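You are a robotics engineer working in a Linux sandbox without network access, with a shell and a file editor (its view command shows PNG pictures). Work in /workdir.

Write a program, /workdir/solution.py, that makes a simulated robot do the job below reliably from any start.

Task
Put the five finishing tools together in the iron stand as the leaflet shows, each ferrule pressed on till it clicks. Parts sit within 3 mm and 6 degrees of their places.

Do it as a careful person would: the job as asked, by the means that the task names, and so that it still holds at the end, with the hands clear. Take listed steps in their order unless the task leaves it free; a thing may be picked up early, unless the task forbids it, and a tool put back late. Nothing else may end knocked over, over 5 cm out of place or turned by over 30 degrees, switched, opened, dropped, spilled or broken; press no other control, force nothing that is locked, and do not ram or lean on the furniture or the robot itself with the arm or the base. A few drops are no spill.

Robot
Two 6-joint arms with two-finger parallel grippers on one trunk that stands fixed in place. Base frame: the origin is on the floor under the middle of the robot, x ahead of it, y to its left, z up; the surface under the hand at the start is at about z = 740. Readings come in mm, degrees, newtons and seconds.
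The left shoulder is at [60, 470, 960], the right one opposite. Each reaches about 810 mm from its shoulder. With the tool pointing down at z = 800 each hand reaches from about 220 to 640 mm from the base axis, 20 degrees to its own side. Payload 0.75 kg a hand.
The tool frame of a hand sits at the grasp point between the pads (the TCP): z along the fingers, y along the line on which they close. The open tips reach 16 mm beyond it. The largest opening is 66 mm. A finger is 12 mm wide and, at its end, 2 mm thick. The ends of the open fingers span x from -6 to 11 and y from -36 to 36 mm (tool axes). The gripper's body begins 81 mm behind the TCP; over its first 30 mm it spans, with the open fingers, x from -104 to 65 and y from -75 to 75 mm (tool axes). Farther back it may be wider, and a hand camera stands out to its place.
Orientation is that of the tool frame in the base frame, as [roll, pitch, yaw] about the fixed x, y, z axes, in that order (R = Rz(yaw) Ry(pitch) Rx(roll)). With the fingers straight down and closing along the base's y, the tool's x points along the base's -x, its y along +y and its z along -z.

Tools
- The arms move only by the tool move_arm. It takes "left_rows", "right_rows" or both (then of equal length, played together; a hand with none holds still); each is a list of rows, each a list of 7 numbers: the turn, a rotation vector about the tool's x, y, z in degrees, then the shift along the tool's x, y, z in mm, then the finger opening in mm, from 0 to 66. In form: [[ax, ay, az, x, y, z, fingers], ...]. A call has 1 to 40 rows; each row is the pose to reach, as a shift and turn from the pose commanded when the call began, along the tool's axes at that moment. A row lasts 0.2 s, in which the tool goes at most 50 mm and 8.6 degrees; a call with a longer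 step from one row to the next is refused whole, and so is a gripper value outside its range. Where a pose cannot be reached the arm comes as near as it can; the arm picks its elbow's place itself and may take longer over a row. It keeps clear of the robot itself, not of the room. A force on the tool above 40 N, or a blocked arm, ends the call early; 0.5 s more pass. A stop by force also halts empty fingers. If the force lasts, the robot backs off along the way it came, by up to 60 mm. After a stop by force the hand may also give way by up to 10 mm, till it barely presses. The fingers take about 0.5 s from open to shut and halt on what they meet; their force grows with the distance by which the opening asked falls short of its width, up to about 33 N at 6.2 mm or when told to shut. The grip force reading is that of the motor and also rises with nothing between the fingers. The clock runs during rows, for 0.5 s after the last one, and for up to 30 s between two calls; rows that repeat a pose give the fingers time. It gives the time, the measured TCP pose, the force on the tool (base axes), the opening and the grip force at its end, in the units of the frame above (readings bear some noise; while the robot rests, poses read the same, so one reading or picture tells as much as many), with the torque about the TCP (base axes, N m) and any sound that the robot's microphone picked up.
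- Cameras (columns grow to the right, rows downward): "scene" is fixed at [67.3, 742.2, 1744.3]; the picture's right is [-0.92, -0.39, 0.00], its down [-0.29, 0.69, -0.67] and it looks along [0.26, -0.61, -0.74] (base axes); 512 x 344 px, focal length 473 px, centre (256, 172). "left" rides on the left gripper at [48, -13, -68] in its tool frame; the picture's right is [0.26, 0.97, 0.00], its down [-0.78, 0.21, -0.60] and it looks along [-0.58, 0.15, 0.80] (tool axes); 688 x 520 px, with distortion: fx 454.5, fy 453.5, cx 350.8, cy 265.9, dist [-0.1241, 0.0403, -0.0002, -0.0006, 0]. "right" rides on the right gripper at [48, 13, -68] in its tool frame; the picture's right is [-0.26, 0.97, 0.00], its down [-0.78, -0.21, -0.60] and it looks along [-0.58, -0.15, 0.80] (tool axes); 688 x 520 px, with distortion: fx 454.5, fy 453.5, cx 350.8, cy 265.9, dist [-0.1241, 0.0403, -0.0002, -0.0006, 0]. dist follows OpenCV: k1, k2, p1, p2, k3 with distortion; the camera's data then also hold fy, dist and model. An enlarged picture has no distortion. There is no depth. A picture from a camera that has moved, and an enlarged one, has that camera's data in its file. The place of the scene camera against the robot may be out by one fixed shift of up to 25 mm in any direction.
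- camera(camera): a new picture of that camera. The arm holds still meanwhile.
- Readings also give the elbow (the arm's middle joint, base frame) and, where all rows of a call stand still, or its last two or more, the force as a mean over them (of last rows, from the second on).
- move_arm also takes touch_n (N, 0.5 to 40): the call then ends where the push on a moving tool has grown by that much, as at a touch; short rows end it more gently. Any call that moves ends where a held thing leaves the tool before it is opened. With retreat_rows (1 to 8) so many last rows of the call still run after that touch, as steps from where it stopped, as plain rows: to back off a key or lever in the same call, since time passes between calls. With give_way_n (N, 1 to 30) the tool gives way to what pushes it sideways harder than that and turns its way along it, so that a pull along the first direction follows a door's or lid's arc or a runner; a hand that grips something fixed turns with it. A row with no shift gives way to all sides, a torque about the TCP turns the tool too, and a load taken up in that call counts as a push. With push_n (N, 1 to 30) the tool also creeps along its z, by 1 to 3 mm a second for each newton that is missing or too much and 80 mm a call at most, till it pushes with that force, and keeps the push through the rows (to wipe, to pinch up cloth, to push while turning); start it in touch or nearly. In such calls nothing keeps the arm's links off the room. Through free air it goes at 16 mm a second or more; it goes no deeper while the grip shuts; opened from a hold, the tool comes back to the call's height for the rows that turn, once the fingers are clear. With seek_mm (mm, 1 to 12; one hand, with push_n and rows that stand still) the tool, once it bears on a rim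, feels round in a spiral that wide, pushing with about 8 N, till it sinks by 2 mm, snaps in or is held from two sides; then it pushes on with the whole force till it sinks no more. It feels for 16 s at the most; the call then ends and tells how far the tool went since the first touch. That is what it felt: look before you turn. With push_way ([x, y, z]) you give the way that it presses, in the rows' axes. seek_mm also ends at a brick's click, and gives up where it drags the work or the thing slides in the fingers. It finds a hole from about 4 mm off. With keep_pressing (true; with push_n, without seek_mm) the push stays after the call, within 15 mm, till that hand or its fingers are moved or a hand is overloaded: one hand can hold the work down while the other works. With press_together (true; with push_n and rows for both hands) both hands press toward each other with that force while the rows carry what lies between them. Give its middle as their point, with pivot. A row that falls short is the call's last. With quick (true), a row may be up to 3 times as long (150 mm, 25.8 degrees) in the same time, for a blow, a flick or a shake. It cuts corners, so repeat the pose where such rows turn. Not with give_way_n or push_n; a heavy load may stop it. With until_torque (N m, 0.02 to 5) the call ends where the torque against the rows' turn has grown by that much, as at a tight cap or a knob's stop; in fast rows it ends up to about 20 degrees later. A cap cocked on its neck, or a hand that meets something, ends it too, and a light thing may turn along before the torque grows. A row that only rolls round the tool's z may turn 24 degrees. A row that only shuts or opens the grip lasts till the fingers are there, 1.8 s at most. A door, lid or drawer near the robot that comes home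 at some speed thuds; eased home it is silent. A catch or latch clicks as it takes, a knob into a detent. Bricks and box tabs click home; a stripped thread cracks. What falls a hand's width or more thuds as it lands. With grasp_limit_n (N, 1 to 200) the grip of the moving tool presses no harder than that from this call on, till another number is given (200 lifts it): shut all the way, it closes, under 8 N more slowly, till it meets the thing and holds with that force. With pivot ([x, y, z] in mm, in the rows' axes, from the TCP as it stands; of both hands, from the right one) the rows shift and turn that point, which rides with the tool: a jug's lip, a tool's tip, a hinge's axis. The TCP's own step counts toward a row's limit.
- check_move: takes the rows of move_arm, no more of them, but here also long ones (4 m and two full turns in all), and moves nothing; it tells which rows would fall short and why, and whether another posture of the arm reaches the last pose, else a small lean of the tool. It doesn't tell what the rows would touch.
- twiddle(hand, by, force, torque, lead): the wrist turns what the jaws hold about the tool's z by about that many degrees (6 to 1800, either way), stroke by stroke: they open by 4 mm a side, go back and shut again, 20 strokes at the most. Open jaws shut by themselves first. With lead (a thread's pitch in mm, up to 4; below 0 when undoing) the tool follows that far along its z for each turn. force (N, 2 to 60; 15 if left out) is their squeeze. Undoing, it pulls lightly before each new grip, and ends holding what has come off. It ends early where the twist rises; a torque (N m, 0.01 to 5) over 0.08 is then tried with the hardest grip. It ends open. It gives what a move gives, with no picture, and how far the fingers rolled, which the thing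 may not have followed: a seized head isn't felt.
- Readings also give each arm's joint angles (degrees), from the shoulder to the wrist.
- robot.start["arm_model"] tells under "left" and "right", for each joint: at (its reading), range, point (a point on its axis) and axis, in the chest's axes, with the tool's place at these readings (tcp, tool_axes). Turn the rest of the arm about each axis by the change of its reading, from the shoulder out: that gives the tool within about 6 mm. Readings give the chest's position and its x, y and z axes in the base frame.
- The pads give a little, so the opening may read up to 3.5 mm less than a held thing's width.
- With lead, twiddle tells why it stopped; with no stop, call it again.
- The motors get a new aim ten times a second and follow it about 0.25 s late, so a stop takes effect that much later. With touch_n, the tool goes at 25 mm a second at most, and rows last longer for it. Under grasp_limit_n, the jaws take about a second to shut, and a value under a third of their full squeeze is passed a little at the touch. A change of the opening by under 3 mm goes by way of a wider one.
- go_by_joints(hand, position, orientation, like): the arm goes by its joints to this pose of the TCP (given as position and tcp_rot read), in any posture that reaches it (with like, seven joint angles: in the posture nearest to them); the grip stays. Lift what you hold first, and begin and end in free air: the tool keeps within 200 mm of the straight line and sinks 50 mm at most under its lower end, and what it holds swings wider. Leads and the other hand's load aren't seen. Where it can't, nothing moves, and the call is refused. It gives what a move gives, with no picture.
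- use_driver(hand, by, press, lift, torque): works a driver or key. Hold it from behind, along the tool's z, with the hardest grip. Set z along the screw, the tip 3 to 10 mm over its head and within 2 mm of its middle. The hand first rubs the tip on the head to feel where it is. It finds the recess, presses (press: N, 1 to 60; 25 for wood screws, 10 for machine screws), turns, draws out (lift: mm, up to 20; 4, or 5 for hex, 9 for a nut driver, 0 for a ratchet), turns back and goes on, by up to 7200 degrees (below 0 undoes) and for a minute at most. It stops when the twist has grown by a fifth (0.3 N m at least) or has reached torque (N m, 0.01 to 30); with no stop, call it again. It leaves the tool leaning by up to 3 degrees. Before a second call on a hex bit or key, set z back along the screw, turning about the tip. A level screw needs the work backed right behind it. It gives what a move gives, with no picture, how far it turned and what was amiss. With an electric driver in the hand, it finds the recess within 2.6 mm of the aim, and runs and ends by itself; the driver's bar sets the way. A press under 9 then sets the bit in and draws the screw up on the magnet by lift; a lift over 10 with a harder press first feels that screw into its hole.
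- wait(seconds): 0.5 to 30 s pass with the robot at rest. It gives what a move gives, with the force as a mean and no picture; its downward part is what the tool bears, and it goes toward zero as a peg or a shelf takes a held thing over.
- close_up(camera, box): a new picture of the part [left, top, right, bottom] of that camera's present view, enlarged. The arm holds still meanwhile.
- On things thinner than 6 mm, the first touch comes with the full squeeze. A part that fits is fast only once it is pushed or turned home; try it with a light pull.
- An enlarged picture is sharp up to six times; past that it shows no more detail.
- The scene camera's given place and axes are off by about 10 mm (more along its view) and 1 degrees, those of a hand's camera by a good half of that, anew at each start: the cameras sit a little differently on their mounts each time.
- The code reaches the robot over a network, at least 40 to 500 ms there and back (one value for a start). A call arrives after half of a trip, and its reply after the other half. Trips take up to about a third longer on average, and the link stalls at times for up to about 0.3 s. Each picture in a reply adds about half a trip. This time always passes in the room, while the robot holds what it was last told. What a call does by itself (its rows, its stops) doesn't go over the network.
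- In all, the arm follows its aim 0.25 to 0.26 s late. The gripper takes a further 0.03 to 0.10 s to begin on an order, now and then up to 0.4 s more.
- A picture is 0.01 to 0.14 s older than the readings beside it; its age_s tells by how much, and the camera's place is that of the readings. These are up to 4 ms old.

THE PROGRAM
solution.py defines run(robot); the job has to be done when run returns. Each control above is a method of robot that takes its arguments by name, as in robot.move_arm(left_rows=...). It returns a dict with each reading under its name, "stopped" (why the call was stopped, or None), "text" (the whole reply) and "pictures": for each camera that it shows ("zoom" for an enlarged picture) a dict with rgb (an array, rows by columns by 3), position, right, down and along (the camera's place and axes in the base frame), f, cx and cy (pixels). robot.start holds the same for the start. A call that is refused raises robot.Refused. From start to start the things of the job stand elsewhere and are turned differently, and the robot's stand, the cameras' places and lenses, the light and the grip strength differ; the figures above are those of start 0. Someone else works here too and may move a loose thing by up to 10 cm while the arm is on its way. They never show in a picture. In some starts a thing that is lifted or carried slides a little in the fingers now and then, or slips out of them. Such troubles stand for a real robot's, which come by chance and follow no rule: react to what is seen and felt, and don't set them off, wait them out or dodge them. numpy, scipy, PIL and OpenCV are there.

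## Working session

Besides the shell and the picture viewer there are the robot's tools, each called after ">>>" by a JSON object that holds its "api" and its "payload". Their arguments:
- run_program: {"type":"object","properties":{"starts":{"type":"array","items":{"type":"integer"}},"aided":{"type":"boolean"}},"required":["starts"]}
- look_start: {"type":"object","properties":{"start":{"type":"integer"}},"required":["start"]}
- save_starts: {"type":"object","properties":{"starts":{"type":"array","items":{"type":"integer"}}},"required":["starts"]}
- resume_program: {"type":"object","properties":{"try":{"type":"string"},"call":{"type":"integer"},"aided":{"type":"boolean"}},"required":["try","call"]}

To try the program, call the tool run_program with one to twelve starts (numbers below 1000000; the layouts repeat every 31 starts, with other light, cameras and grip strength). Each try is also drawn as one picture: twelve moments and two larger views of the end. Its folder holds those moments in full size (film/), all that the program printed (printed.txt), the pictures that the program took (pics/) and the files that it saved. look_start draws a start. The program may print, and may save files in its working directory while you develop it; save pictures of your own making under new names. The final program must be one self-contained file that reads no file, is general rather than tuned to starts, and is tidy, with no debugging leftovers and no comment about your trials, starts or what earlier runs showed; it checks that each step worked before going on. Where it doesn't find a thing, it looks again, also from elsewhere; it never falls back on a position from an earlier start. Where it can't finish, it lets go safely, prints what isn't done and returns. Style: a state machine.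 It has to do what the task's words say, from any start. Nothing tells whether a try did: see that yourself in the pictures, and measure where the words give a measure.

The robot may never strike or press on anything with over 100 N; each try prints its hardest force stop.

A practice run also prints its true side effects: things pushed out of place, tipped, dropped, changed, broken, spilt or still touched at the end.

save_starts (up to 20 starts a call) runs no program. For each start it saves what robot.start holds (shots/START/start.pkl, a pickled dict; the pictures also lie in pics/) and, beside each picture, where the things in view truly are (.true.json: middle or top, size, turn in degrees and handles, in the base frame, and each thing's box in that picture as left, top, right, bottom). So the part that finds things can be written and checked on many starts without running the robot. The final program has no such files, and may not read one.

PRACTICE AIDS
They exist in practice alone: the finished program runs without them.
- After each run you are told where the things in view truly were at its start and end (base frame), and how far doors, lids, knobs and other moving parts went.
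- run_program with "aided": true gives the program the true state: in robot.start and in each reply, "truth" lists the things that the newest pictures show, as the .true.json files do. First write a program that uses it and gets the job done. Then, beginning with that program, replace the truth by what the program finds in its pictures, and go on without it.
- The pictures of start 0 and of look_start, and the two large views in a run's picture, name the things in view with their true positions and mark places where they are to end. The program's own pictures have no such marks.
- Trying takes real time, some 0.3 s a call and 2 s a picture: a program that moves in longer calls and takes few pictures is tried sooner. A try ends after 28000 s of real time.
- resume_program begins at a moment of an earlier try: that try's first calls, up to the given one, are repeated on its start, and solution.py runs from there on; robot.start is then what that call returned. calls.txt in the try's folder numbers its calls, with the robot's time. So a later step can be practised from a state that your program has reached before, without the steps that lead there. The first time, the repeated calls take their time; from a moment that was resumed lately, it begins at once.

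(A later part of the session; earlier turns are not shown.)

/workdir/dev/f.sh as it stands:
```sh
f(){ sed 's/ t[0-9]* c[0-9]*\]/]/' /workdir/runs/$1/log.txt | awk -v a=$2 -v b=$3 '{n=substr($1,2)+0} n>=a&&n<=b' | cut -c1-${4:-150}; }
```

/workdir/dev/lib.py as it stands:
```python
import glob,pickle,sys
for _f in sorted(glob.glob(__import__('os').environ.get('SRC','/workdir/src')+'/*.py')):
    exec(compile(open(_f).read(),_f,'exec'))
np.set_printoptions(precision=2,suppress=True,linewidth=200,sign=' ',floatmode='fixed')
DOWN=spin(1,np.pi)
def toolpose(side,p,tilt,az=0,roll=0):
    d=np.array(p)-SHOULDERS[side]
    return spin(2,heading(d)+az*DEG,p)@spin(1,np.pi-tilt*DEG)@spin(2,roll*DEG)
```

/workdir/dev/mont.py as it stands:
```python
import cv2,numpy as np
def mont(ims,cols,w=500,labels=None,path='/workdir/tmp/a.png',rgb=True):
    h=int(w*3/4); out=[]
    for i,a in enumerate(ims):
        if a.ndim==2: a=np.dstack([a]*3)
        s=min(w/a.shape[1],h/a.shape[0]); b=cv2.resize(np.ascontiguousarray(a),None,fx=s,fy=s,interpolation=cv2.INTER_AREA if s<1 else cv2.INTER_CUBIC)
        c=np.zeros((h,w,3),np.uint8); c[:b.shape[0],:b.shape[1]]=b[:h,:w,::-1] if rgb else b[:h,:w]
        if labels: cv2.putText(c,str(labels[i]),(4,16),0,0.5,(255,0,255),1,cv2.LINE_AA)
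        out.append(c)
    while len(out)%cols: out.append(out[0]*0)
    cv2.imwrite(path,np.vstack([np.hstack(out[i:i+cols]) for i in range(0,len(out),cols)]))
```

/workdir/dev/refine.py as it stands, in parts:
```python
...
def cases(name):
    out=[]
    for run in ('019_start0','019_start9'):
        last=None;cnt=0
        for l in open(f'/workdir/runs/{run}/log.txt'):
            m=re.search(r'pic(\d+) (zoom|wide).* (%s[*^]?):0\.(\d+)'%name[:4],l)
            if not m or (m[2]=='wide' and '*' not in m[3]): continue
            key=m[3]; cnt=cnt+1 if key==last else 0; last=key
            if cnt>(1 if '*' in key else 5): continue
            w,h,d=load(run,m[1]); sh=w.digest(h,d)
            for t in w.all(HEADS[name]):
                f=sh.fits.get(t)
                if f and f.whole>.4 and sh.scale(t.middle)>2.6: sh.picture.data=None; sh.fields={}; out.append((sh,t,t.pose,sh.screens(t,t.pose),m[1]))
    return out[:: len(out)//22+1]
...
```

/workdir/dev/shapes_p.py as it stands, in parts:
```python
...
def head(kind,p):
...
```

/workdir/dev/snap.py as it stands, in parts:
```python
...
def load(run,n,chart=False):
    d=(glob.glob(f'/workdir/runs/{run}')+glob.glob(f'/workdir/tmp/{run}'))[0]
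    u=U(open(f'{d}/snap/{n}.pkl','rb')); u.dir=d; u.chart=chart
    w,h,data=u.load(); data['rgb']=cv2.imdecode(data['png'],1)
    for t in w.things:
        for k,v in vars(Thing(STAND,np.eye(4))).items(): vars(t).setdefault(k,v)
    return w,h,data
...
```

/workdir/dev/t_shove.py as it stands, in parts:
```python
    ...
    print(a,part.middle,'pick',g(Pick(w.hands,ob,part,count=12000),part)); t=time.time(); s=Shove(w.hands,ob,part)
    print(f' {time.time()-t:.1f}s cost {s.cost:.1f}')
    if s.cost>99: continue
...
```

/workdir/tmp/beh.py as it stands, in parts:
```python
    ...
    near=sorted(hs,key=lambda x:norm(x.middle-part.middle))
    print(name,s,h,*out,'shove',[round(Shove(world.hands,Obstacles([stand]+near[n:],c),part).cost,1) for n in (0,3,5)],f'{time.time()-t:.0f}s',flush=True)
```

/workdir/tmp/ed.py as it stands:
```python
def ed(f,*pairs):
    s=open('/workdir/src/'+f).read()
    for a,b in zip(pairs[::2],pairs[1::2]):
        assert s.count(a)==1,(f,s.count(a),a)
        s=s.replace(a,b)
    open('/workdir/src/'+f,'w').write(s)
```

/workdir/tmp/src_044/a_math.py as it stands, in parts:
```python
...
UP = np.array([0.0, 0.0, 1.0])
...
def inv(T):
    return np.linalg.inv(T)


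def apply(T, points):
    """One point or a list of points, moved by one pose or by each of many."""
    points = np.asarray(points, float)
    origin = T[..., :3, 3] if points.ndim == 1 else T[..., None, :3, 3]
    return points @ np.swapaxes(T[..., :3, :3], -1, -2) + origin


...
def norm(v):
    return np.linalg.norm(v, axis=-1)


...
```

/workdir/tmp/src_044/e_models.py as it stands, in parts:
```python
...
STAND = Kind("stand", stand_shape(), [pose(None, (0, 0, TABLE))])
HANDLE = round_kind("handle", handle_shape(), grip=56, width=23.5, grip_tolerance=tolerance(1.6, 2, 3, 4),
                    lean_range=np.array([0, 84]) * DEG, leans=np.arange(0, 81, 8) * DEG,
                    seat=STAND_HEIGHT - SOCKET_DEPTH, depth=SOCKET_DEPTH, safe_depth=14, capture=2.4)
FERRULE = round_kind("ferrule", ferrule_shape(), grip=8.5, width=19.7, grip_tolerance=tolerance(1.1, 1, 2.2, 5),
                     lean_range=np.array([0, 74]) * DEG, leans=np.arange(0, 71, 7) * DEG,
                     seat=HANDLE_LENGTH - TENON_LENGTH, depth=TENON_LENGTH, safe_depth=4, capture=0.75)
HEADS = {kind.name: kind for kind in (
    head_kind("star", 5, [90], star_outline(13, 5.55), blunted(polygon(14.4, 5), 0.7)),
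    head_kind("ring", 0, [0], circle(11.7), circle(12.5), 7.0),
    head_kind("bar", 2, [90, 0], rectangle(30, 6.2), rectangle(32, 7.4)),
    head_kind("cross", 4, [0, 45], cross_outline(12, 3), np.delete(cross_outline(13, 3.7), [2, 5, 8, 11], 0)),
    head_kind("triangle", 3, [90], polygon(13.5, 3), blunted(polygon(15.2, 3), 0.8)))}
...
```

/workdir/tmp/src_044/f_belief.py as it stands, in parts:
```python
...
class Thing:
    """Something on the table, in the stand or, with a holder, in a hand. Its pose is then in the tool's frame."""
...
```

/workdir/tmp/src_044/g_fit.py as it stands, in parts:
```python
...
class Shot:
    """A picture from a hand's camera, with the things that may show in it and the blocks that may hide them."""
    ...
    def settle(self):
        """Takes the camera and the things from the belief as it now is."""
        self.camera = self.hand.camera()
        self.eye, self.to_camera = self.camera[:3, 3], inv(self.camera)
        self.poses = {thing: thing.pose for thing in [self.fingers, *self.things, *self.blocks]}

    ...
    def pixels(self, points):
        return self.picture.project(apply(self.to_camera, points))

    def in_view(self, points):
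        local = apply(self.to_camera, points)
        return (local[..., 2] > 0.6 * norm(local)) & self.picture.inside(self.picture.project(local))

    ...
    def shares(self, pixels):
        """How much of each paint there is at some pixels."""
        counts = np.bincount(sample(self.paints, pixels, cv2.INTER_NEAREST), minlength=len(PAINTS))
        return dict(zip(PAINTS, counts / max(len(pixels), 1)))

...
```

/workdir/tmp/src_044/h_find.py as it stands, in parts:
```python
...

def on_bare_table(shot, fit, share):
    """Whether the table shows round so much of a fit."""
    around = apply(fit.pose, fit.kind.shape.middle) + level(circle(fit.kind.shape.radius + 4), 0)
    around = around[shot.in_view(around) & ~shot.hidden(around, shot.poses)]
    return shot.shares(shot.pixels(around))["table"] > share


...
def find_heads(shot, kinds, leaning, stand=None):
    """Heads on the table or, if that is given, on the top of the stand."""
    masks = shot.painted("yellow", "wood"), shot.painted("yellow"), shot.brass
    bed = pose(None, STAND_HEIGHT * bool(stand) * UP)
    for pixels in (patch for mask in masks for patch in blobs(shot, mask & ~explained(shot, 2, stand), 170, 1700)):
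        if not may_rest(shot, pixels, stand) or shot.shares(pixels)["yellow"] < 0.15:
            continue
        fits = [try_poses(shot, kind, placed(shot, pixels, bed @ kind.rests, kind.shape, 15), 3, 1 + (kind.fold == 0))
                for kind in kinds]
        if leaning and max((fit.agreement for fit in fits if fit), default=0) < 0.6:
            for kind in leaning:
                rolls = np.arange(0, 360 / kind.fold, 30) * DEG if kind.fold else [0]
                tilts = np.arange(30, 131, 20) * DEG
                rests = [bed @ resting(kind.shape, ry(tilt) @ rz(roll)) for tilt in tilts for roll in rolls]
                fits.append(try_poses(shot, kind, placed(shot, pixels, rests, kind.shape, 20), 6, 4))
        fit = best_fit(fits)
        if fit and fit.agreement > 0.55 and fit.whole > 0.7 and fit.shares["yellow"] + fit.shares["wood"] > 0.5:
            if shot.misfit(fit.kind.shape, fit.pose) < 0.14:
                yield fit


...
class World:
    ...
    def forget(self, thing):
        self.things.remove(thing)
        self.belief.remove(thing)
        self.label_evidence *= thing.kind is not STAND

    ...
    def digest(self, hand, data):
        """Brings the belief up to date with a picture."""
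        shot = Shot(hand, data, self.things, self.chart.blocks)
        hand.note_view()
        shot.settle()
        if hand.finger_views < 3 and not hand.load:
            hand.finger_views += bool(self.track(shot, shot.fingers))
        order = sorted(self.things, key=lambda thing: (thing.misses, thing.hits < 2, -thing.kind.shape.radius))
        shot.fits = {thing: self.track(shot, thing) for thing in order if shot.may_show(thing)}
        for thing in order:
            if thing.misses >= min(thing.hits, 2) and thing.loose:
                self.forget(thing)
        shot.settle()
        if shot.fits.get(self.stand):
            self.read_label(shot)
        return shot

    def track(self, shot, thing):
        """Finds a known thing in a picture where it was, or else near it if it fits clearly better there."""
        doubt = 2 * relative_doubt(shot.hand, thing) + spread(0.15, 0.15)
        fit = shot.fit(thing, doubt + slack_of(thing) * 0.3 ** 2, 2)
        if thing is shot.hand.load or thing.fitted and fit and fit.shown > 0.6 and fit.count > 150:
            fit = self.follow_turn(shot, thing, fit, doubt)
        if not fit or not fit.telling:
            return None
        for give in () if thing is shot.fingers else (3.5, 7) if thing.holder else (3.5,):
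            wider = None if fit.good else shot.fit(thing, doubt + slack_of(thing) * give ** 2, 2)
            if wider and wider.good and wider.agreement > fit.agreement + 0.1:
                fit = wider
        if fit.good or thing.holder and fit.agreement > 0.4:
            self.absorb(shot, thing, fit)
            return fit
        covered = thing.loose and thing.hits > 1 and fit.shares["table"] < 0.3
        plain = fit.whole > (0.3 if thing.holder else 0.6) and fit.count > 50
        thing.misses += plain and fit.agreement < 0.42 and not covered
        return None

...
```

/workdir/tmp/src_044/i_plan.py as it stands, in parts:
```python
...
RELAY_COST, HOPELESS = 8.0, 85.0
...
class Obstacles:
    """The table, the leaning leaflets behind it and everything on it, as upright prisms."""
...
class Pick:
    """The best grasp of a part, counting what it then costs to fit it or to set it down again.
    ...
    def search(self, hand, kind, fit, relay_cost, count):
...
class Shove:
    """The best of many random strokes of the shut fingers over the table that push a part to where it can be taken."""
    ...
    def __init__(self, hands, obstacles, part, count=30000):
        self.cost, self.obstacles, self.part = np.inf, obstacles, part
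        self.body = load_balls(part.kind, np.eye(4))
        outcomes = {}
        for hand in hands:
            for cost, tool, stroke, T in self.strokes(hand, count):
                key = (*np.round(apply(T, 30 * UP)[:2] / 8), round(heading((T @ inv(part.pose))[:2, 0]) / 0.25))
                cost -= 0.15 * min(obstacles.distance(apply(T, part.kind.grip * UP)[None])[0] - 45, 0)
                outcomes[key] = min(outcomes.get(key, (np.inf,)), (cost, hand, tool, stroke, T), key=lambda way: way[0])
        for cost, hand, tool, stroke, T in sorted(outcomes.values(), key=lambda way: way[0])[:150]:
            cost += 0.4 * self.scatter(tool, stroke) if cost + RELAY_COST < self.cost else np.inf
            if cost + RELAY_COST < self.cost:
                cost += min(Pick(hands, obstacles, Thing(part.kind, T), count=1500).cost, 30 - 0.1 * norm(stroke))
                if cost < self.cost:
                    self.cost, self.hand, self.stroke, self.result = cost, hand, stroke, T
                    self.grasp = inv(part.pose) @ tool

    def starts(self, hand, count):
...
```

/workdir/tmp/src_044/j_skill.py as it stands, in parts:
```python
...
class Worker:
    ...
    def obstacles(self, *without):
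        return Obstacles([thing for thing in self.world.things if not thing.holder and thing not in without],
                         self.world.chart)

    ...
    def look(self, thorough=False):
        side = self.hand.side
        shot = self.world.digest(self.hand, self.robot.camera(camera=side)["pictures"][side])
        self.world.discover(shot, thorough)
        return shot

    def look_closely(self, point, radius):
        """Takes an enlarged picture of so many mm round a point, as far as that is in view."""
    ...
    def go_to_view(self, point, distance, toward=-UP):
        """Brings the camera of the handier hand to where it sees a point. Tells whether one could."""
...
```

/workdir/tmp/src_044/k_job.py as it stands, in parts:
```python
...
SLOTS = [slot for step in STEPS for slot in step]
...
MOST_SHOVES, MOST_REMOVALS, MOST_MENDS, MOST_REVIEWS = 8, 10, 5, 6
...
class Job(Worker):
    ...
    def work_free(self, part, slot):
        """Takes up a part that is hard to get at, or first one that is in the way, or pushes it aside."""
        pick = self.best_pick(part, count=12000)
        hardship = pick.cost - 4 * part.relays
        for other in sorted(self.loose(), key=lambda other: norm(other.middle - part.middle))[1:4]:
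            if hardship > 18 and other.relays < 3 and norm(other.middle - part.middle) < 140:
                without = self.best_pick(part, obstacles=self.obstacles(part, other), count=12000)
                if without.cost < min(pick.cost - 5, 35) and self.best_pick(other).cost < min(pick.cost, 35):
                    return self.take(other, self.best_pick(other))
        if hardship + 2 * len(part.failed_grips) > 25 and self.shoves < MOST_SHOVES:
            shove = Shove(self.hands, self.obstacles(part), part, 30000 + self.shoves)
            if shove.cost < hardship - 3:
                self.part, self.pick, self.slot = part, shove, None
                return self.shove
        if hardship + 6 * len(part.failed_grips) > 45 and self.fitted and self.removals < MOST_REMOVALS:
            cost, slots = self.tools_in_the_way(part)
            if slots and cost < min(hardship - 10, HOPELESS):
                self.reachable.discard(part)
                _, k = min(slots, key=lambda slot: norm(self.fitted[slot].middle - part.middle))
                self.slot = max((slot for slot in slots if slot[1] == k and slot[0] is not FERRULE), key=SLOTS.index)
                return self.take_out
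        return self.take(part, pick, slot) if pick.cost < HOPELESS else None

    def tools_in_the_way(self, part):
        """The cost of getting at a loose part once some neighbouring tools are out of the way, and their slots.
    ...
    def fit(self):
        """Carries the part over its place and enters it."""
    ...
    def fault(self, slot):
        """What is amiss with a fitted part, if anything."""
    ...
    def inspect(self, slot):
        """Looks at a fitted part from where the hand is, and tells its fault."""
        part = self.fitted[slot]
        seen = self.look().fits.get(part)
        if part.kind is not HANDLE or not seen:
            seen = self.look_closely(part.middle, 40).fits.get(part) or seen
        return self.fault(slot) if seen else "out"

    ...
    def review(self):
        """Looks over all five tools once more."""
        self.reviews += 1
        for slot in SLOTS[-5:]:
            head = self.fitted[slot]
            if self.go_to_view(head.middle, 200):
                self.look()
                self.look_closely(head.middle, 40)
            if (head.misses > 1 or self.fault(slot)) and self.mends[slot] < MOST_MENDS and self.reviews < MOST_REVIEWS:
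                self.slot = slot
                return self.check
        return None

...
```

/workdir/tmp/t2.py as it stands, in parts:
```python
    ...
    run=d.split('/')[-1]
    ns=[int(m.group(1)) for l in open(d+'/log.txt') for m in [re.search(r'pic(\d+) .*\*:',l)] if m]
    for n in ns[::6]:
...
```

```bash
cd /workdir && rm -rf runs/044_*/pics runs/043_*/pics; du -sh runs; . dev/f.sh; awk '/INJECT ring/{p=1} p' runs/044_start167/log.txt | grep -v "press\|steer\|dip\|lift" | cut -c1-170 | head -60; echo; cat runs/044_*/log.txt | grep -o "[a-z]*^:[0-9.]*/[0-9.]*/b[0-9.]*" | awk -F'[:/b]' '{print}' | sed 's/.*\/b//' | sort -n | awk '{a[NR]=$1} END{print NR; for(i=1;i<=30;i++) printf "%s ",a[i]; print ""; print a[int(NR*.05)],a[int(NR*.1)],a[int(NR*.5)]}'
```

```text
1.6G	runs
[979 t1762 c422] INJECT ring 17 22 at [506.5  83.8 920.7] stand frame [-47.8   2.1 180.8]
[983 t1767 c422] MISHAP travel the move was stopped
[983 t1767 c422] RECOVER 
[983 t1767 c422]   forget ring [505.7  83.1 923.5]
[989 t1774 c422]  pic326 wide l stan:0.74/0.7 yell^:0.62/0.3 whit^:0.67/0.0 red^:0.77/0.1 tria:0.64/0.3 cros:0.63/0.1 ferr^:0.91/0.1 ferr^:0.84/0.3 ferr^:0.84/0.1 ferr^:0
[989 t1774 c422] CHOOSE 
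[989 t1774 c423] PICK ring[607.6 196.1 748.0] left cost 5.7 w13 lean 62f cant 0 slot
[992 t1784 c423]  pic327 wide l 
[993 t1784 c423]   forget ring [607.6 196.1 748.0]
[993 t1784 c423]  pic328 zoom l ring:x1
[993 t1784 c423] MISHAP grip the part is not to be seen
[993 t1784 c423] RECOVER 
[997 t1790 c423]  pic329 wide l stan:0.80/0.1
[997 t1790 c424] CHOOSE 
[997 t1790 c425] PICK cross[ 274.7 -105.5  748.6] left cost 2.6 w13 lean 64f cant 0 slot
[1000 t1799 c426]  pic330 wide l cros:0.78/0.0
[1001 t1799 c426]  pic331 zoom l cros:0.74/0.0
[1001 t1799 c426]   ident cross [ 274.7 -105.5  748.5] 6 | 20.1 18.3 14.0 30.5 15.8
[1003 t1802 c426]  pic332 wide l cros:0.74/0.0
[1010 t1810 c426]   width 11.6
[1012 t1813 c426] WEIGH_UP 
[1013 t1813 c426]  pic333 zoom l cros*:0.63/1.0
[1013 t1813 c427]   ident cross [ 274.4 -105.8  782.2] 7 | 20.6 19.2 14.1 34.3 15.2
[1013 t1813 c427]   turn cost 2.2 lean 63f cant -0 pinch at [-0.1  1.5 28.6]
[1013 t1813 c427] FIT the blue tool's cross
[1014 t1819 c427] INJECT cross 20 27 at [499.0 -15.3 907.7] stand frame [ 50.7  -4.2 167.7]
[1018 t1823 c427] MISHAP travel the move was stopped
[1018 t1823 c427] RECOVER 
[1018 t1823 c427]   forget cross [500.3 -15.1 919.3]
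[1024 t1831 c427]  pic334 wide l stan:0.84/0.3 blue^:0.70/0.1 whit^:0.68/0.1 ferr^:0.87/0.2 ferr^:0.94/0.1 ferr^:0.88/0.1
[1024 t1831 c428] CHOOSE 
[1024 t1831 c429] PICK triangle[ 477.2 -243.0  749.8] right cost 3.6 w13 lean 72f cant 0 slot
[1027 t1846 c429]  pic335 wide r stan:0.91/0.1 tria:0.71/0.3 bar:0.65/0.5
[1028 t1846 c430]  pic336 zoom r tria:0.62/0.0
[1028 t1846 c431]   ident triangle [ 477.5 -242.8  751.1] 6 | 15.4 15.3 13.8 15.8 29.2
[1030 t1850 c431]  pic337 wide r tria:0.73/0.1
[1037 t1858 c432]   width 11.5
[1039 t1862 c432] WEIGH_UP 
[1040 t1862 c432]  pic338 zoom r tria*:0.70/0.5
[1040 t1862 c432]   ident triangle [ 476.4 -242.5  785.7] 7 | 14.2 15.2 10.1 14.3 33.4
[1040 t1862 c432]   turn cost 1.9 lean 72f cant 0 pinch at [ 0.1  0.8 29.3]
[1040 t1862 c432] FIT the white tool's triangle
[1042 t1873 c432] INJECT triangle 5 7 at [499.6 -67.2 885.1] stand frame [102.6  -3.5 145.1]
[1046 t1877 c432] MISHAP travel the move was stopped
[1046 t1877 c432] RECOVER 
[1046 t1877 c432]   forget triangle [500.3 -67.0 895.8]
[1052 t1884 c433]  pic339 wide r stan:0.70/0.1 blue^:0.74/0.2 yell^:0.75/0.2 whit^:0.52/2.0 red^:0.84/0.0 bar:0.79/1.1 ferr^:0.56/0.1 ferr^:0.65/0.1 ferr^:0.64/0.3
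[1052 t1884 c434]   new ring [608.4 203.5 748.0] tilt 77
[1052 t1884 c436] CHOOSE 
[1052 t1884 c437] PICK ring[606.9 190.9 750.0] left cost 4.8 w13 lean 66f cant 0 slot
[1055 t1899 c437]   forget ring [606.9 191.0 750.0]
[1055 t1899 c437]  pic340 wide l stan:0.87/0.1 ring:x1
[1055 t1899 c438]   new star [606.8 205.8 748.9] tilt 79
[1056 t1899 c438]  pic341 zoom l star:0.54/0.5
[1056 t1899 c438] MISHAP grip the part is not to be seen
[1056 t1899 c438] RECOVER 
[1060 t1906 c438]  pic342 wide l stan:0.76/0.0 star:0.63/1.3
[1060 t1906 c439] CHOOSE 
[1060 t1906 c440] PICK star[608.3 195.5 748.4] left cost 7.0 w13 lean 65f cant 0 slot
[1062 t1910 c440]  pic343 wide l star:0.74/0.6

469
0.29 0.29 0.33 0.39 0.40 0.47 0.47 0.47 0.48 0.49 0.50 0.51 0.51 0.52 0.52 0.54 0.58 0.59 0.61 0.63 0.63 0.64 0.67 0.67 0.67 0.68 0.72 0.72 0.72 0.73 
0.67 0.86 0.99
```

```bash
cd /workdir && grep -h "^\[[0-9]* t[0-9]* c[0-9]*\] \(PICK\|MEND\|SHOVE\|SEARCH\|RELAY\)" runs/044_start167/log.txt | cut -c1-120 | head -40; awk '/INJECT cross/{p=1} p' runs/044_start165/log.txt | grep "cross\|way" | grep -v " pic" | cut -c1-200 | head
```

```text
[42 t69 c20] SEARCH ["the white tool's handle"]
[85 t153 c46] SEARCH ["the white tool's handle"]
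[124 t245 c77] SEARCH ["the white tool's handle"]
[162 t330 c113] SHOVE bar[ 511.0 -138.1  746.6] right cost 12.1 [-74.2  24.1   0.0] -> [ 455.1 -103.3  746.6]
[206 t391 c115] SEARCH ["the white tool's handle", "the green tool's bar"]
[259 t509 c148] SEARCH ["the white tool's handle"]
[309 t628 c180] SEARCH ["the white tool's handle"]
[359 t748 c272] SHOVE cross[ 436.5 -207.5  748.4] right cost 23.8 [-36.0   0.0   0.0] -> [ 420.6 -214.5  748.4]
[387 t813 c273] SEARCH ["the white tool's handle", "the blue tool's cross"]
[446 t928 c304] SEARCH ["the white tool's handle"]
[496 t1040 c334] SEARCH ["the white tool's handle"]
[546 t1154 c366] PICK cross[ 419.5 -213.0  748.5] right cost 15.9 w6 lean 77f cant 0 FETCH
[561 t1179 c367] RELAY 
[574 t1197 c369] PICK red handle[410.5 312.9 785.2] left cost 0.0 w24 lean 5 cant 0 slot
[606 t1245 c378] PICK yellow handle[569.7 248.8 785.0] left cost 0.0 w24 lean 10 cant 0 slot
[641 t1286 c382] PICK green handle[472.4 252.7 785.2] left cost 0.0 w24 lean 16 cant 0 slot
[675 t1333 c390] PICK blue handle[571.6 113.4 785.1] left cost 0.4 w24 lean 44f cant 0 slot
[710 t1389 c393] PICK white handle[655.8 287.1 785.0] left cost 1.4 w24 lean 44f cant 0 slot
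[718 t1401 c394] PICK white handle[655.8 287.1 785.0] left cost 0.6 w24 lean 44f cant 0 slot
[753 t1444 c397] PICK ferrule[449.0 107.6 746.6] left cost 0.7 w20 lean 14f cant 0 slot
[787 t1491 c401] PICK ferrule[355.4 -86.0 746.8] left cost 0.7 w20 lean 17f cant 0 slot
[823 t1540 c404] PICK ferrule[429.8  27.0 746.7] left cost 0.8 w20 lean 11f cant 0 slot
[861 t1589 c408] PICK ferrule[514.8 261.6 746.5] left cost 1.1 w20 lean 25f cant 0 slot
[896 t1638 c411] PICK ferrule[268.5  49.4 746.9] right cost 0.6 w20 lean 11f cant 0 slot
[938 t1692 c414] PICK star[372.1  76.5 748.8] left cost 2.6 w13 lean 66f cant 0 slot
[963 t1733 c420] PICK ring[346.8 -14.7 748.0] left cost 2.6 w13 lean 66f cant 0 slot
[989 t1774 c423] PICK ring[607.6 196.1 748.0] left cost 5.7 w13 lean 62f cant 0 slot
[997 t1790 c425] PICK cross[ 274.7 -105.5  748.6] left cost 2.6 w13 lean 64f cant 0 slot
[1024 t1831 c429] PICK triangle[ 477.2 -243.0  749.8] right cost 3.6 w13 lean 72f cant 0 slot
[1052 t1884 c437] PICK ring[606.9 190.9 750.0] left cost 4.8 w13 lean 66f cant 0 slot
[1060 t1906 c440] PICK star[608.3 195.5 748.4] left cost 7.0 w13 lean 65f cant 0 slot
[1104 t1956 c444] PICK bar[ 495.2 -131.0  746.6] right cost 12.2 w13 lean 66f cant -3 slot
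[1130 t1991 c447] RELAY 
[1143 t2010 c448] PICK bar[273.9 -74.9 745.9] left cost 3.8 w13 lean 72f cant 0 slot
[1170 t2052 c451] SEARCH ["the yellow tool's ring", "the green tool's bar", "the blue tool's cross", "the white tool's t
[769 t1080 c132] INJECT cross 19 22 at [559.5  13.1 903.5] stand frame [ 47.3  -0.3 163.5]
[773 t1084 c132]   forget cross [559.5  14.0 903.6]
[779 t1091 c132] SEARCH ["the blue tool's cross"]
[790 t1116 c138]   new cross [655.8  29.1 747.6] tilt 78
[791 t1116 c139]   ident cross [657.6  35.7 747.3] 1 | 3.0 3.2 1.4 5.1 1.8
[791 t1116 c148]   in the way cross inf ["the red tool's handle", "the red tool's ferrule", "the red tool's star"]
[791 t1116 c148]   work free cross [657.6  35.7 747.3] None
[819 t1172 c155]   ident cross [656.0  37.1 747.1] 2 | 4.9 5.7 2.5 10.2 2.6
[892 t1282 c178]   in the way cross inf ["the red tool's handle", "the red tool's ferrule", "the red tool's star"]
[892 t1282 c178]   work free cross [657.0  36.6 747.0] None
```

```bash
cd /workdir && grep -n "new \|forget" runs/044_start167/log.txt | cut -c1-100 | head -70; awk '/^\[1060 /{p=1} p' runs/044_start167/log.txt | grep -v "press\|steer\|dip\|lift" | cut -c1-170 | head -32; python - <<'E'
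import sys; sys.path.insert(0,'dev')
from snap import *
P=np.array([656,288,785.]); ims=[];ns=[]
for n in range(1,200):
    w,h,d=load('044_start167',n); sh=Shot(h,d,w.things,[]); sh.settle()
    if sh.in_view(P+45*UP) and sh.picture.dist.any():
        u=sh.pixels(P+15*UP).astype(int); im=np.pad(d['rgb'],((100,100),(100,100),(0,0)))[max(u[1],0):max(u[1],0)+200,max(u[0],0):max(u[0],0)+200]
        if im.shape[:2]==(200,200): ims.append(cv2.resize(im,None,fx=1.5,fy=1.5)); ns.append(str(n))
print(ns); mont(ims[:15],5,300,ns[:15])
E
```

```text
4:[4 t7 c1]   new stand [507.9  50.0 757.6] tilt 0
5:[4 t7 c1]   new handle [567.0 118.0 785.0] tilt 0
6:[4 t7 c2]   new ring [339.9 -20.3 748.0] tilt 77
7:[4 t7 c3]   new bar [ 516.9 -142.9  746.5] tilt 90
8:[4 t7 c3]   new ferrule [443.3 108.0 746.8] tilt 0
9:[4 t7 c3]   new ferrule [355.3 -90.0 746.8] tilt 0
10:[4 t7 c3]   new ferrule [427.3  26.0 746.8] tilt 0
11:[4 t7 c3]   new ferrule [504.3 262.0 746.8] tilt 0
15:[7 t13 c4]   new handle [655.5 288.2 785.0] tilt 0
16:[7 t13 c4]   new handle [569.5 250.2 785.0] tilt 0
17:[7 t13 c4]   new handle [644.5 288.2 785.0] tilt 0
20:[11 t21 c5]   new handle [411.3 315.1 785.0] tilt 0
21:[11 t21 c5]   new handle [473.3 254.1 785.0] tilt 0
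25:[17 t32 c10]   new star [366.4  81.9 748.9] tilt 79
26:[17 t32 c10]   new ferrule [267.0  49.1 746.8] tilt 0
39:[30 t55 c14]   new triangle [ 478.4 -242.6  750.4] tilt 88
40:[30 t55 c14]   new cross [ 429.4 -210.0  748.3] tilt 77
134:[169 t356 c114]   forget bar [ 511.0 -138.0  746.6]
144:[217 t419 c124]   new bar [ 487.5 -137.2  746.5] tilt 90
224:[371 t794 c272]   forget cross [ 436.5 -207.5  748.4]
227:[387 t813 c273]   new triangle [ 416.7 -204.5  750.4] tilt 88
447:[718 t1401 c394]   forget white handle [655.8 287.1 785.0]
621:[957 t1726 c416]   forget star [505.8 135.0 951.8]
623:[963 t1733 c419]   new ring [607.9 199.9 748.0] tilt 77
640:[983 t1767 c422]   forget ring [505.7  83.1 923.5]
645:[993 t1784 c423]   forget ring [607.6 196.1 748.0]
666:[1018 t1823 c427]   forget cross [500.3 -15.1 919.3]
684:[1046 t1877 c432]   forget triangle [500.3 -67.0 895.8]
686:[1052 t1884 c434]   new ring [608.4 203.5 748.0] tilt 77
689:[1055 t1899 c437]   forget ring [606.9 191.0 750.0]
691:[1055 t1899 c438]   new star [606.8 205.8 748.9] tilt 79
760:[1164 t2044 c450]   forget bar [480.8  35.2 874.8]
765:[1172 t2057 c453]   new ring [366.4  63.3 750.7] tilt 70
766:[1172 t2057 c456]   new ring [503.7  63.3 799.4] tilt 180
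770:[1175 t2065 c458]   new ring [428.5 177.2 748.0] tilt 77
[1060 t1906 c438]  pic342 wide l stan:0.76/0.0 star:0.63/1.3
[1060 t1906 c439] CHOOSE 
[1060 t1906 c440] PICK star[608.3 195.5 748.4] left cost 7.0 w13 lean 65f cant 0 slot
[1062 t1910 c440]  pic343 wide l star:0.74/0.6
[1063 t1910 c440]  pic344 zoom l star:0.70/0.4
[1063 t1910 c441]   ident star [607.5 195.7 748.9] 1 | 4.9 2.1 0.8 2.5 0.7
[1065 t1913 c441]  pic345 wide l star:0.78/0.1
[1079 t1926 c441]   width 11.5
[1081 t1930 c441] WEIGH_UP 
[1082 t1930 c441]  pic346 zoom l star*:0.52/1.9
[1082 t1930 c442]   ident star [607.1 196.3 779.0] 2 | 8.0 3.3 0.2 3.6 0.7
[1082 t1930 c442]   turn cost 1.0 lean 64f cant -0 pinch at [ 1.6  3.1 30.2]
[1082 t1930 c442] FIT the red tool's star
[1084 t1936 c442]  pic347 wide l red^:0.86/0.0 star*:0.62/0.7 ferr^:0.89/0.0
[1088 t1941 c443]  pic348 zoom l red^:0.91/0.0 star*:0.57/0.4 ferr^:0.89/0.0
[1090 t1943 c443] SEAT depth 3.2
[1097 t1949 c443] RELEASE depth 20.7
[1102 t1956 c443] CHECK 
[1103 t1956 c443]  pic349 wide l stan:0.78/0.0 yell^:0.66/0.2 red^:0.68/0.2 star^:0.67/0.5/b0.99 ferr^:0.89/0.0 ferr^:0.91/0.1 ferr^:0.89/0.1
[1104 t1956 c444]  pic350 zoom l stan:0.74/0.0 yell^:0.70/0.5 red^:0.64/0.1 star^:0.67/0.1/b0.98 ferr^:0.91/0.1 ferr^:0.94/0.0
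[1104 t1956 c444]   fault the red tool's star None [-0.3  0.9  0.3] tilt 0.0 yaw -0.3
[1104 t1956 c444] CHOOSE 
[1104 t1956 c444] PICK bar[ 495.2 -131.0  746.6] right cost 12.2 w13 lean 66f cant -3 slot
[1107 t1969 c445]  pic351 wide r stan:0.86/0.1 bar:0.74/0.2
[1108 t1969 c445]  pic352 zoom r stan:0.88/0.4 bar:0.71/0.2
[1108 t1969 c445]   ident bar [ 495.5 -131.0  746.4] 4 | 5.6 4.6 19.5 3.7 8.0
[1112 t1973 c445]  pic353 wide r stan:0.78/0.1 bar:0.66/1.2
[1127 t1988 c446]   width 11.4
[1129 t1991 c446] WEIGH_UP 
[1130 t1991 c446]  pic354 zoom r stan:0.90/0.1 bar*:0.67/3.7
[1130 t1991 c447]   ident bar [ 492.3 -134.1  780.2] 5 | 7.1 4.7 23.4 5.3 9.9
[1130 t1991 c447]   turn cost inf lean 67f cant 0 pinch at [-0.3  2.1 23.9]
['3', '4', '5', '6', '14', '25', '26', '27', '28', '29', '37', '38', '49', '50', '51', '52', '53', '54', '55', '56', '61', '67', '68', '69', '70', '71', '72', '73', '74', '75', '76', '80', '86', '87', '88', '89', '90', '91', '103', '104', '114', '115', '116', '117', '123', '124', '125', '126', '131', '136', '137', '138', '139', '140', '147', '148', '149', '150', '154', '162', '163', '164', '165', '181', '182', '192', '193', '194', '195']
```

View /workdir/tmp/a.png

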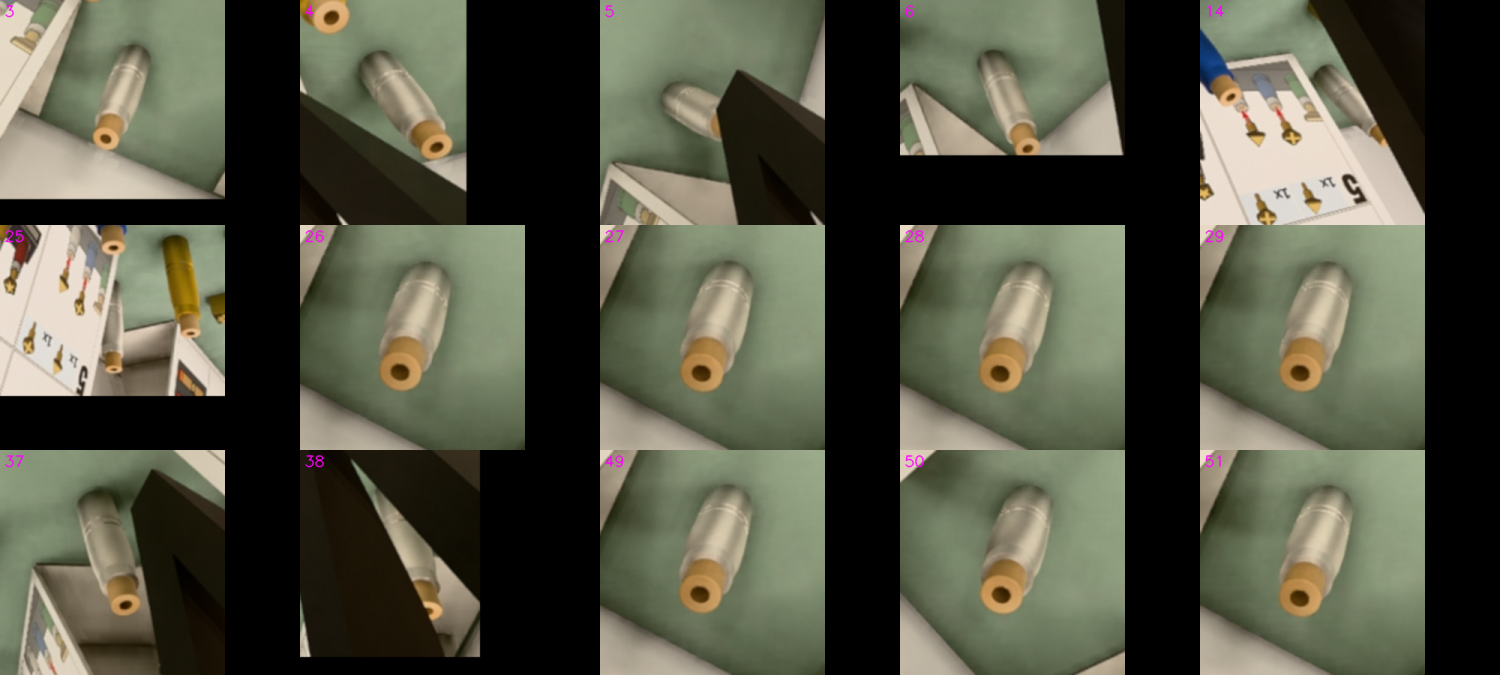

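```bash
cd /workdir && grep -n "def certain" -A8 src/f_belief.py; python - <<'E'
import sys; sys.path.insert(0,'tmp')
from ed import ed
ed('h_find.py','''        for thing in order:
            if thing.misses >= min(thing.hits, 2) and thing.loose:
                self.forget(thing)
''','''        for thing in reversed(order):
            if thing.loose and (thing.misses >= min(thing.hits, 2) or self.overlaps_another(thing)):
                self.forget(thing)
''','''    def track(self, shot, thing):
''','''    def overlaps_another(self, part):
        """Whether a part is believed to be where another one is, as when it was found twice."""
        return any(norm(other.middle - part.middle) < 0.7 * min(other.kind.width, part.kind.width)
                   for other in self.things if other is not part and other.kind is not STAND)

    def track(self, shot, thing):
''','''def on_bare_table(''','''def brass_share(fit):
    return fit.shares["yellow"] + fit.shares["wood"]


def on_bare_table(''','''fit.whole > 0.7 and fit.shares["yellow"] + fit.shares["wood"] > 0.5:''','''fit.whole > 0.7 and brass_share(fit) > 0.5:''')
ed('k_job.py','''        seen = self.look().fits.get(part)
        if part.kind is not HANDLE or not seen:
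            seen = self.look_closely(part.middle, 40).fits.get(part) or seen
        return''','''        fits = [self.look().fits.get(part)]
        if part.kind is not HANDLE or not fits[0]:
            fits.append(self.look_closely(part.middle, 40).fits.get(part))
        seen = any(fit and (part.kind.name not in HEADS or brass_share(fit) > 0.3) for fit in fits)
        return''','''            head = self.fitted[slot]
            if self.go_to_view(head.middle, 200):
                self.look()
                self.look_closely(head.middle, 40)
            if (head.misses > 1 or self.fault(slot)) and self.mends[slot] < MOST_MENDS and self.reviews < MOST_REVIEWS:
''','''            fault = self.inspect(slot) if self.go_to_view(self.fitted[slot].middle, 200) else self.fault(slot)
            if fault and self.mends[slot] < MOST_MENDS and self.reviews < MOST_REVIEWS:
''','''        if hardship + 2 * len(part.failed_grips) > 25 and self.shoves < MOST_SHOVES:
            shove = Shove(self.hands, self.obstacles(part), part, 30000 + self.shoves)
            if shove.cost < hardship - 3:
                self.part, self.pick, self.slot = part, shove, None
                return self.shove
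        if hardship + 6 * len(part.failed_grips) > 45 and self.fitted and self.removals < MOST_REMOVALS:
            cost, slots = self.tools_in_the_way(part)
            if slots and cost < min(hardship - 10, HOPELESS):
                self.reachable.discard(part)
                _, k = min(slots, key=lambda slot: norm(self.fitted[slot].middle - part.middle))
                self.slot = max((slot for slot in slots if slot[1] == k and slot[0] is not FERRULE), key=SLOTS.index)
                return self.take_out
''','''        barred = hardship + 6 * len(part.failed_grips) > 45 and self.fitted and self.removals < MOST_REMOVALS
        clearing_cost, slots = self.tools_in_the_way(part) if barred else (np.inf, [])
        if hardship + 2 * len(part.failed_grips) > 25 and self.shoves < MOST_SHOVES:
            shove = Shove(self.hands, self.obstacles(part), part, 30000 + self.shoves)
            if shove.cost < hardship - 3 and (not slots or shove.cost < max(clearing_cost, 29)):
                self.part, self.pick, self.slot = part, shove, None
                return self.shove
        if slots and clearing_cost < min(hardship - 10, HOPELESS):
            self.reachable.discard(part)
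            _, k = min(slots, key=lambda slot: norm(self.fitted[slot].middle - part.middle))
            self.slot = max((slot for slot in slots if slot[1] == k and slot[0] is not FERRULE), key=SLOTS.index)
            return self.take_out
''')
ed('i_plan.py','''            cost += 0.4 * self.scatter(tool, stroke) if cost + RELAY_COST < self.cost else np.inf
            if cost + RELAY_COST < self.cost:
                cost += min(Pick(hands, obstacles, Thing(part.kind, T), count=1500).cost, 30 - 0.1 * norm(stroke))
                if cost < self.cost:
                    self.cost, self.hand, self.stroke, self.result = cost, hand, stroke, T
                    self.grasp = inv(part.pose) @ tool
''','''            if cost + RELAY_COST >= self.cost:
                break
            after, scatter = Thing(part.kind, T), self.scatter(tool, stroke)
            onward = 34 - 0.2 * min(norm(after.middle - part.middle), 50) + 0.05 * scatter      # with a further stroke
            if cost + RELAY_COST + 0.4 * scatter < self.cost:
                onward = min(onward, Pick(hands, obstacles, after, count=1500).cost + 0.4 * scatter)
            if cost + onward < self.cost:
                self.cost, self.hand, self.stroke, self.result = cost + onward, hand, stroke, T
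                self.grasp = inv(part.pose) @ tool
''')
E
cat > tmp/sh.py <<'E'
import sys,re,time; sys.path.insert(0,'dev')
from snap import *
for run,idx in [('044_start163',(0,2,5)),('044_start162',(0,3)),('044_start160',(0,)),('044_start167',(0,1)),('044_start161',(0,1))]:
    k=-1
    for line in open(f'runs/{run}/log.txt'):
        m=re.search(r' pic(\d+) ',line)
        if m: n=int(m[1])
        m=re.search(r'SHOVE (\w+)\[([^\]]*)\]',line)
        if m:
            k+=1
            if k in idx:
                w,h,d=load(run,n+1,True); p=np.array(m[2].split(),float); part=min(w.things,key=lambda t:norm(t.middle-p)); t=time.time()
                s=Shove(w.hands,Obstacles([x for x in w.things if x is not part],w.chart),part,30000+k)
                print(run,line[line.index('SHOVE'):].strip(),'| now',f'{s.cost:.1f}',getattr(s,'stroke',0),apply(s.result,part.kind.shape.middle) if s.cost<99 else '',f'{time.time()-t:.0f}s',flush=True)
E
python build.py dev; (DROP="{'cross':(545,10,0,0,0)}" OMP_NUM_THREADS=1 timeout 400 python dev/mock.py 7 > tmp/m7.txt 2>&1 & OMP_NUM_THREADS=1 timeout 400 python tmp/sh.py; wait);  for k in 7; do grep -v "touch cross" tmp/m$k.txt | tail -8; awk '/left the tool/{p=1} p' tmp/mock$k/log.txt | grep "way\|TAKE\|SHOVE\|PICK\|MISHAP\|CRASH\|FIT\|END" | cut -c1-130 | head -40; done; for s in 160 164 166; do awk '/REVIEW/{p=1} p' runs/044_start$s/log.txt | grep -o "pic[0-9]* [a-z]*\|[a-z]*^:[0-9.]*/[0-9.]*/b[0-9.]*\|fault.*" | tr '\n' ' ' | sed 's/fault the/\n/g' | cut -c1-230; done
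```

```text
156:    def certain(self):
157-        return self.hits > 1 and (self.close_looks > 0 or self.kind.name not in HEADS)
158-
159-    @property
160-    def lead(self):
161-        """By how much more a head looks like its kind than like any other."""
162-        return max(self.likeness[self.kind] - sorted(self.likeness.values())[-2], 0)
163-
164-    @property
044_start163 SHOVE cross[523.5 -22.6 747.0] right cost 33.9 [-11.4   3.7   0.0] -> [521.9 -21.9 747.0] | now 38.0 [-10.58  14.56   0.00] [520.98 -14.06 747.00] 3s
044_start163 SHOVE cross[519.6 -15.6 747.5] right cost 34.8 [-3.5  4.9  0.0] -> [519.2 -15.3 747.5] | now 39.3 [-3.53  4.85  0.00] [519.21 -15.27 747.51] 3s
044_start163 SHOVE cross[517.3 -11.7 747.1] right cost 34.7 [-9.7 -7.1  0.0] -> [517.2 -11.7 747.1] | now 39.9 [-9.71 -7.05  0.00] [517.24 -11.74 747.07] 3s
044_start162 SHOVE star[591.8  57.0 748.0] left cost 30.6 [ -0.0 -18.0   0.0] -> [591.5  46.3 748.0] | now 34.3 [ -0.00 -18.00   0.00] [ 591.47   46.27  748.05] 3s
044_start162 SHOVE star[595.7  36.1 748.1] left cost 30.9 [ -0.0 -24.0   0.0] -> [596.1  24.0 748.1] | now 34.9 [ -0.00 -24.00   0.00] [ 596.06   24.01  748.12] 4s
044_start160 SHOVE bar[602.4  35.8 746.3] left cost 31.6 [ -5.6 -17.1   0.0] -> [599.7  29.5 746.3] | now 32.8 [ -0.00 -42.00   0.00] [ 585.24   14.10  746.34] 3s
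044_start167 SHOVE bar[ 511.0 -138.1  746.6] right cost 12.1 [-74.2  24.1   0.0] -> [ 455.1 -103.3  746.6] | now 12.0 [-74.18  24.10   0.00] [ 455.15 -103.31  746.55] 6s
044_start167 SHOVE cross[ 436.5 -207.5  748.4] right cost 23.8 [-36.0   0.0   0.0] -> [ 420.6 -214.5  748.4] | now 22.9 [-36.00   0.00   0.00] [ 423.31 -212.18  748.44] 43s
044_start161 SHOVE star[610.3 -66.5 748.6] right cost 19.6 [-34.2 -11.1   0.0] -> [585.9 -65.4 748.6] | now 15.8 [-72.00   0.00   0.00] [549.59 -63.32 748.64] 41s
044_start161 SHOVE bar[634.5 182.7 747.0] left cost 18.6 [ 0.0 36.0  0.0] -> [635.4 197.6 747.0] | now 18.6 [  0.00  36.00   0.00] [ 635.39  197.59  746.97] 3s
[782 t782 c102] MISHAP travel the move was stopped
[788 t788 c103] PICK triangle[ 518.8 -242.1  750.2] right cost 3.4 w13 lean 72f cant 0 slot
[805 t805 c105] FIT the white tool's triangle
[826 t826 c107] MEND the white tool's triangle
[873 t873 c131]   in the way cross 67.3 ["the red tool's handle", "the yellow tool's handle", "the green tool's handle", "the blue
[873 t873 c133] TAKE_OUT the green tool's bar
[908 t908 c148]   in the way cross 65.4 ["the red tool's handle", "the yellow tool's handle", "the green tool's handle", "the blue
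[908 t908 c150] TAKE_OUT the green tool's handle
[947 t947 c163]   in the way cross 61.3 ["the red tool's handle", "the yellow tool's handle", "the blue tool's handle", "the white
[947 t947 c166] TAKE_OUT the blue tool's handle
[979 t979 c180]   in the way cross 57.3 ["the red tool's handle", "the yellow tool's handle", "the white tool's handle", "the red 
[979 t979 c182] TAKE_OUT the yellow tool's ring
[1011 t1011 c197]   in the way cross 55.3 ["the red tool's handle", "the yellow tool's handle", "the white tool's handle", "the re
[1011 t1011 c200] TAKE_OUT the yellow tool's handle
[1053 t1053 c215]   in the way cross 51.3 ["the red tool's handle", "the white tool's handle", "the red tool's ferrule", "the whit
[1053 t1053 c217] TAKE_OUT the white tool's triangle
[1088 t1088 c233]   in the way cross 49.3 ["the red tool's handle", "the white tool's handle", "the red tool's ferrule", "the whit
[1088 t1088 c235] TAKE_OUT the white tool's handle
[1115 t1115 c240] MISHAP set_down the held part has shifted
[1137 t1137 c257]   in the way cross 45.2 ["the red tool's handle", "the red tool's ferrule", "the red tool's star"]
[1137 t1137 c260] SHOVE cross[544.8  10.0 748.2] right cost 39.2 [0.0 6.0 0.0] -> [544.5  10.3 748.2]
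[1171 t1171 c283]   in the way cross 45.2 ["the red tool's handle", "the red tool's ferrule", "the red tool's star"]
[1171 t1171 c286] SHOVE cross[544.8   9.8 748.2] right cost 39.6 [ 0.0 12.0  0.0] -> [544.6  10.0 748.2]
[1206 t1206 c310]   in the way cross 45.2 ["the red tool's handle", "the red tool's ferrule", "the red tool's star"]
[1206 t1206 c313] SHOVE cross[544.8   9.8 748.2] right cost 39.5 [-3.7 11.4  0.0] -> [544.7   9.9 748.2]
[1244 t1244 c331]   in the way cross 45.7 ["the red tool's handle", "the red tool's ferrule", "the red tool's star"]
[1244 t1244 c334] SHOVE cross[542.8  12.5 748.3] right cost 39.8 [-7.1  9.7  0.0] -> [542.5  12.7 748.3]
[1285 t1285 c357]   in the way cross 45.7 ["the red tool's handle", "the red tool's ferrule", "the red tool's star"]
[1285 t1285 c360] SHOVE cross[542.8  12.5 748.3] right cost 39.7 [-4.9  3.5  0.0] -> [542.6  12.6 748.3]
[1320 t1320 c385]   in the way cross 45.7 ["the red tool's handle", "the red tool's ferrule", "the red tool's star"]
[1320 t1320 c387] SHOVE cross[542.6  12.5 748.2] right cost 39.7 [-4.9  3.5  0.0] -> [542.0  12.9 748.2]
pic250 wide star^:0.60/0.2/b1.00 cros^:0.60/0.1/b0.94 ring^:0.70/0.4/b1.00 pic251 zoom star^:0.69/0.8/b0.99 ring^:0.78/0.2/b1.00 
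 red tool's star None [-0.2 -0.4 -0.6] tilt 0.5 yaw 1.8 pic252 wide tria^:0.61/0.4/b0.96 star^:0.60/0.2/b1.00 cros^:0.60/0.4/b1.00 ring^:0.70/0.2/b1.00 pic253 zoom bar^:0.63/0.1/b1.00 star^:0.74/0.3/b0.99 ring^:0.75/0.3/b0.98 
 yellow tool's ring None [ 0.1 -0.1 -0.7] tilt 0.0 pic254 wide tria^:0.71/0.7/b0.98 bar^:0.60/0.0/b0.99 cros^:0.64/0.4/b1.00 ring^:0.70/0.2/b1.00 pic255 zoom bar^:0.71/0.1/b0.99 cros^:0.74/0.4/b1.00 ring^:0.75/0.1/b0.98 
 green tool's bar None [-0.3 -0.7 -0.0] tilt 0.3 yaw 1.3 pic256 wide tria^:0.63/1.0/b0.87 bar^:0.64/0.0/b0.98 cros^:0.70/0.1/b1.00 pic257 zoom tria^:0.71/0.4/b0.85 bar^:0.67/0.0/b1.00 cros^:0.69/0.1/b0.99 
 blue tool's cross None [-0.0 -1.1 -0.4] tilt 0.5 yaw -0.8 pic258 wide tria^:0.59/0.8/b0.99 bar^:0.52/0.0/b1.00 cros^:0.58/0.3/b1.00 ring^:0.60/0.3/b0.98 pic259 zoom tria^:0.70/0.3/b0.95 
 white tool's triangle None [ 0.1 -0.8  0.1] tilt 0.7 yaw -0.4 
pic288 wide bar^:0.51/0.6/b0.99 star^:0.74/0.1/b0.98 ring^:0.74/0.2/b0.97 pic289 zoom star^:0.75/0.1/b0.96 ring^:0.70/0.0/b0.99 
 red tool's star None [-0.1  0.7 -0.2] tilt 0.2 yaw -0.3 pic290 wide bar^:0.56/0.2/b1.00 star^:0.69/0.1/b0.99 ring^:0.71/0.0/b0.99 pic291 zoom bar^:0.67/0.3/b0.97 star^:0.71/0.1/b0.99 ring^:0.66/0.1/b0.98 
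 yellow tool's ring None [0.0 0.4 0.1] tilt 0.5 pic292 wide bar^:0.61/0.1/b0.99 star^:0.69/0.0/b0.98 cros^:0.69/0.1/b1.00 ring^:0.72/0.0/b1.00 pic293 zoom bar^:0.60/0.2/b1.00 cros^:0.75/0.2/b0.99 ring^:0.73/0.1/b1.00 
 green tool's bar None [0.5 1.8 0.1] tilt 1.6 yaw 0.2 pic294 wide tria^:0.73/0.6/b0.97 bar^:0.69/0.0/b1.00 cros^:0.73/0.0/b1.00 pic295 zoom tria^:0.67/0.2/b0.85 bar^:0.58/0.2/b1.00 cros^:0.67/0.0/b0.99 
 blue tool's cross None [-0.4 -0.1  0.2] tilt 0.5 yaw 0.0 pic296 wide tria^:0.70/0.1/b0.99 cros^:0.71/0.0/b1.00 pic297 zoom tria^:0.83/0.0/b0.98 cros^:0.73/0.0/b0.99 
 white tool's triangle None [ 0.3 -0.1  0.1] tilt 0.3 yaw -0.2 
```

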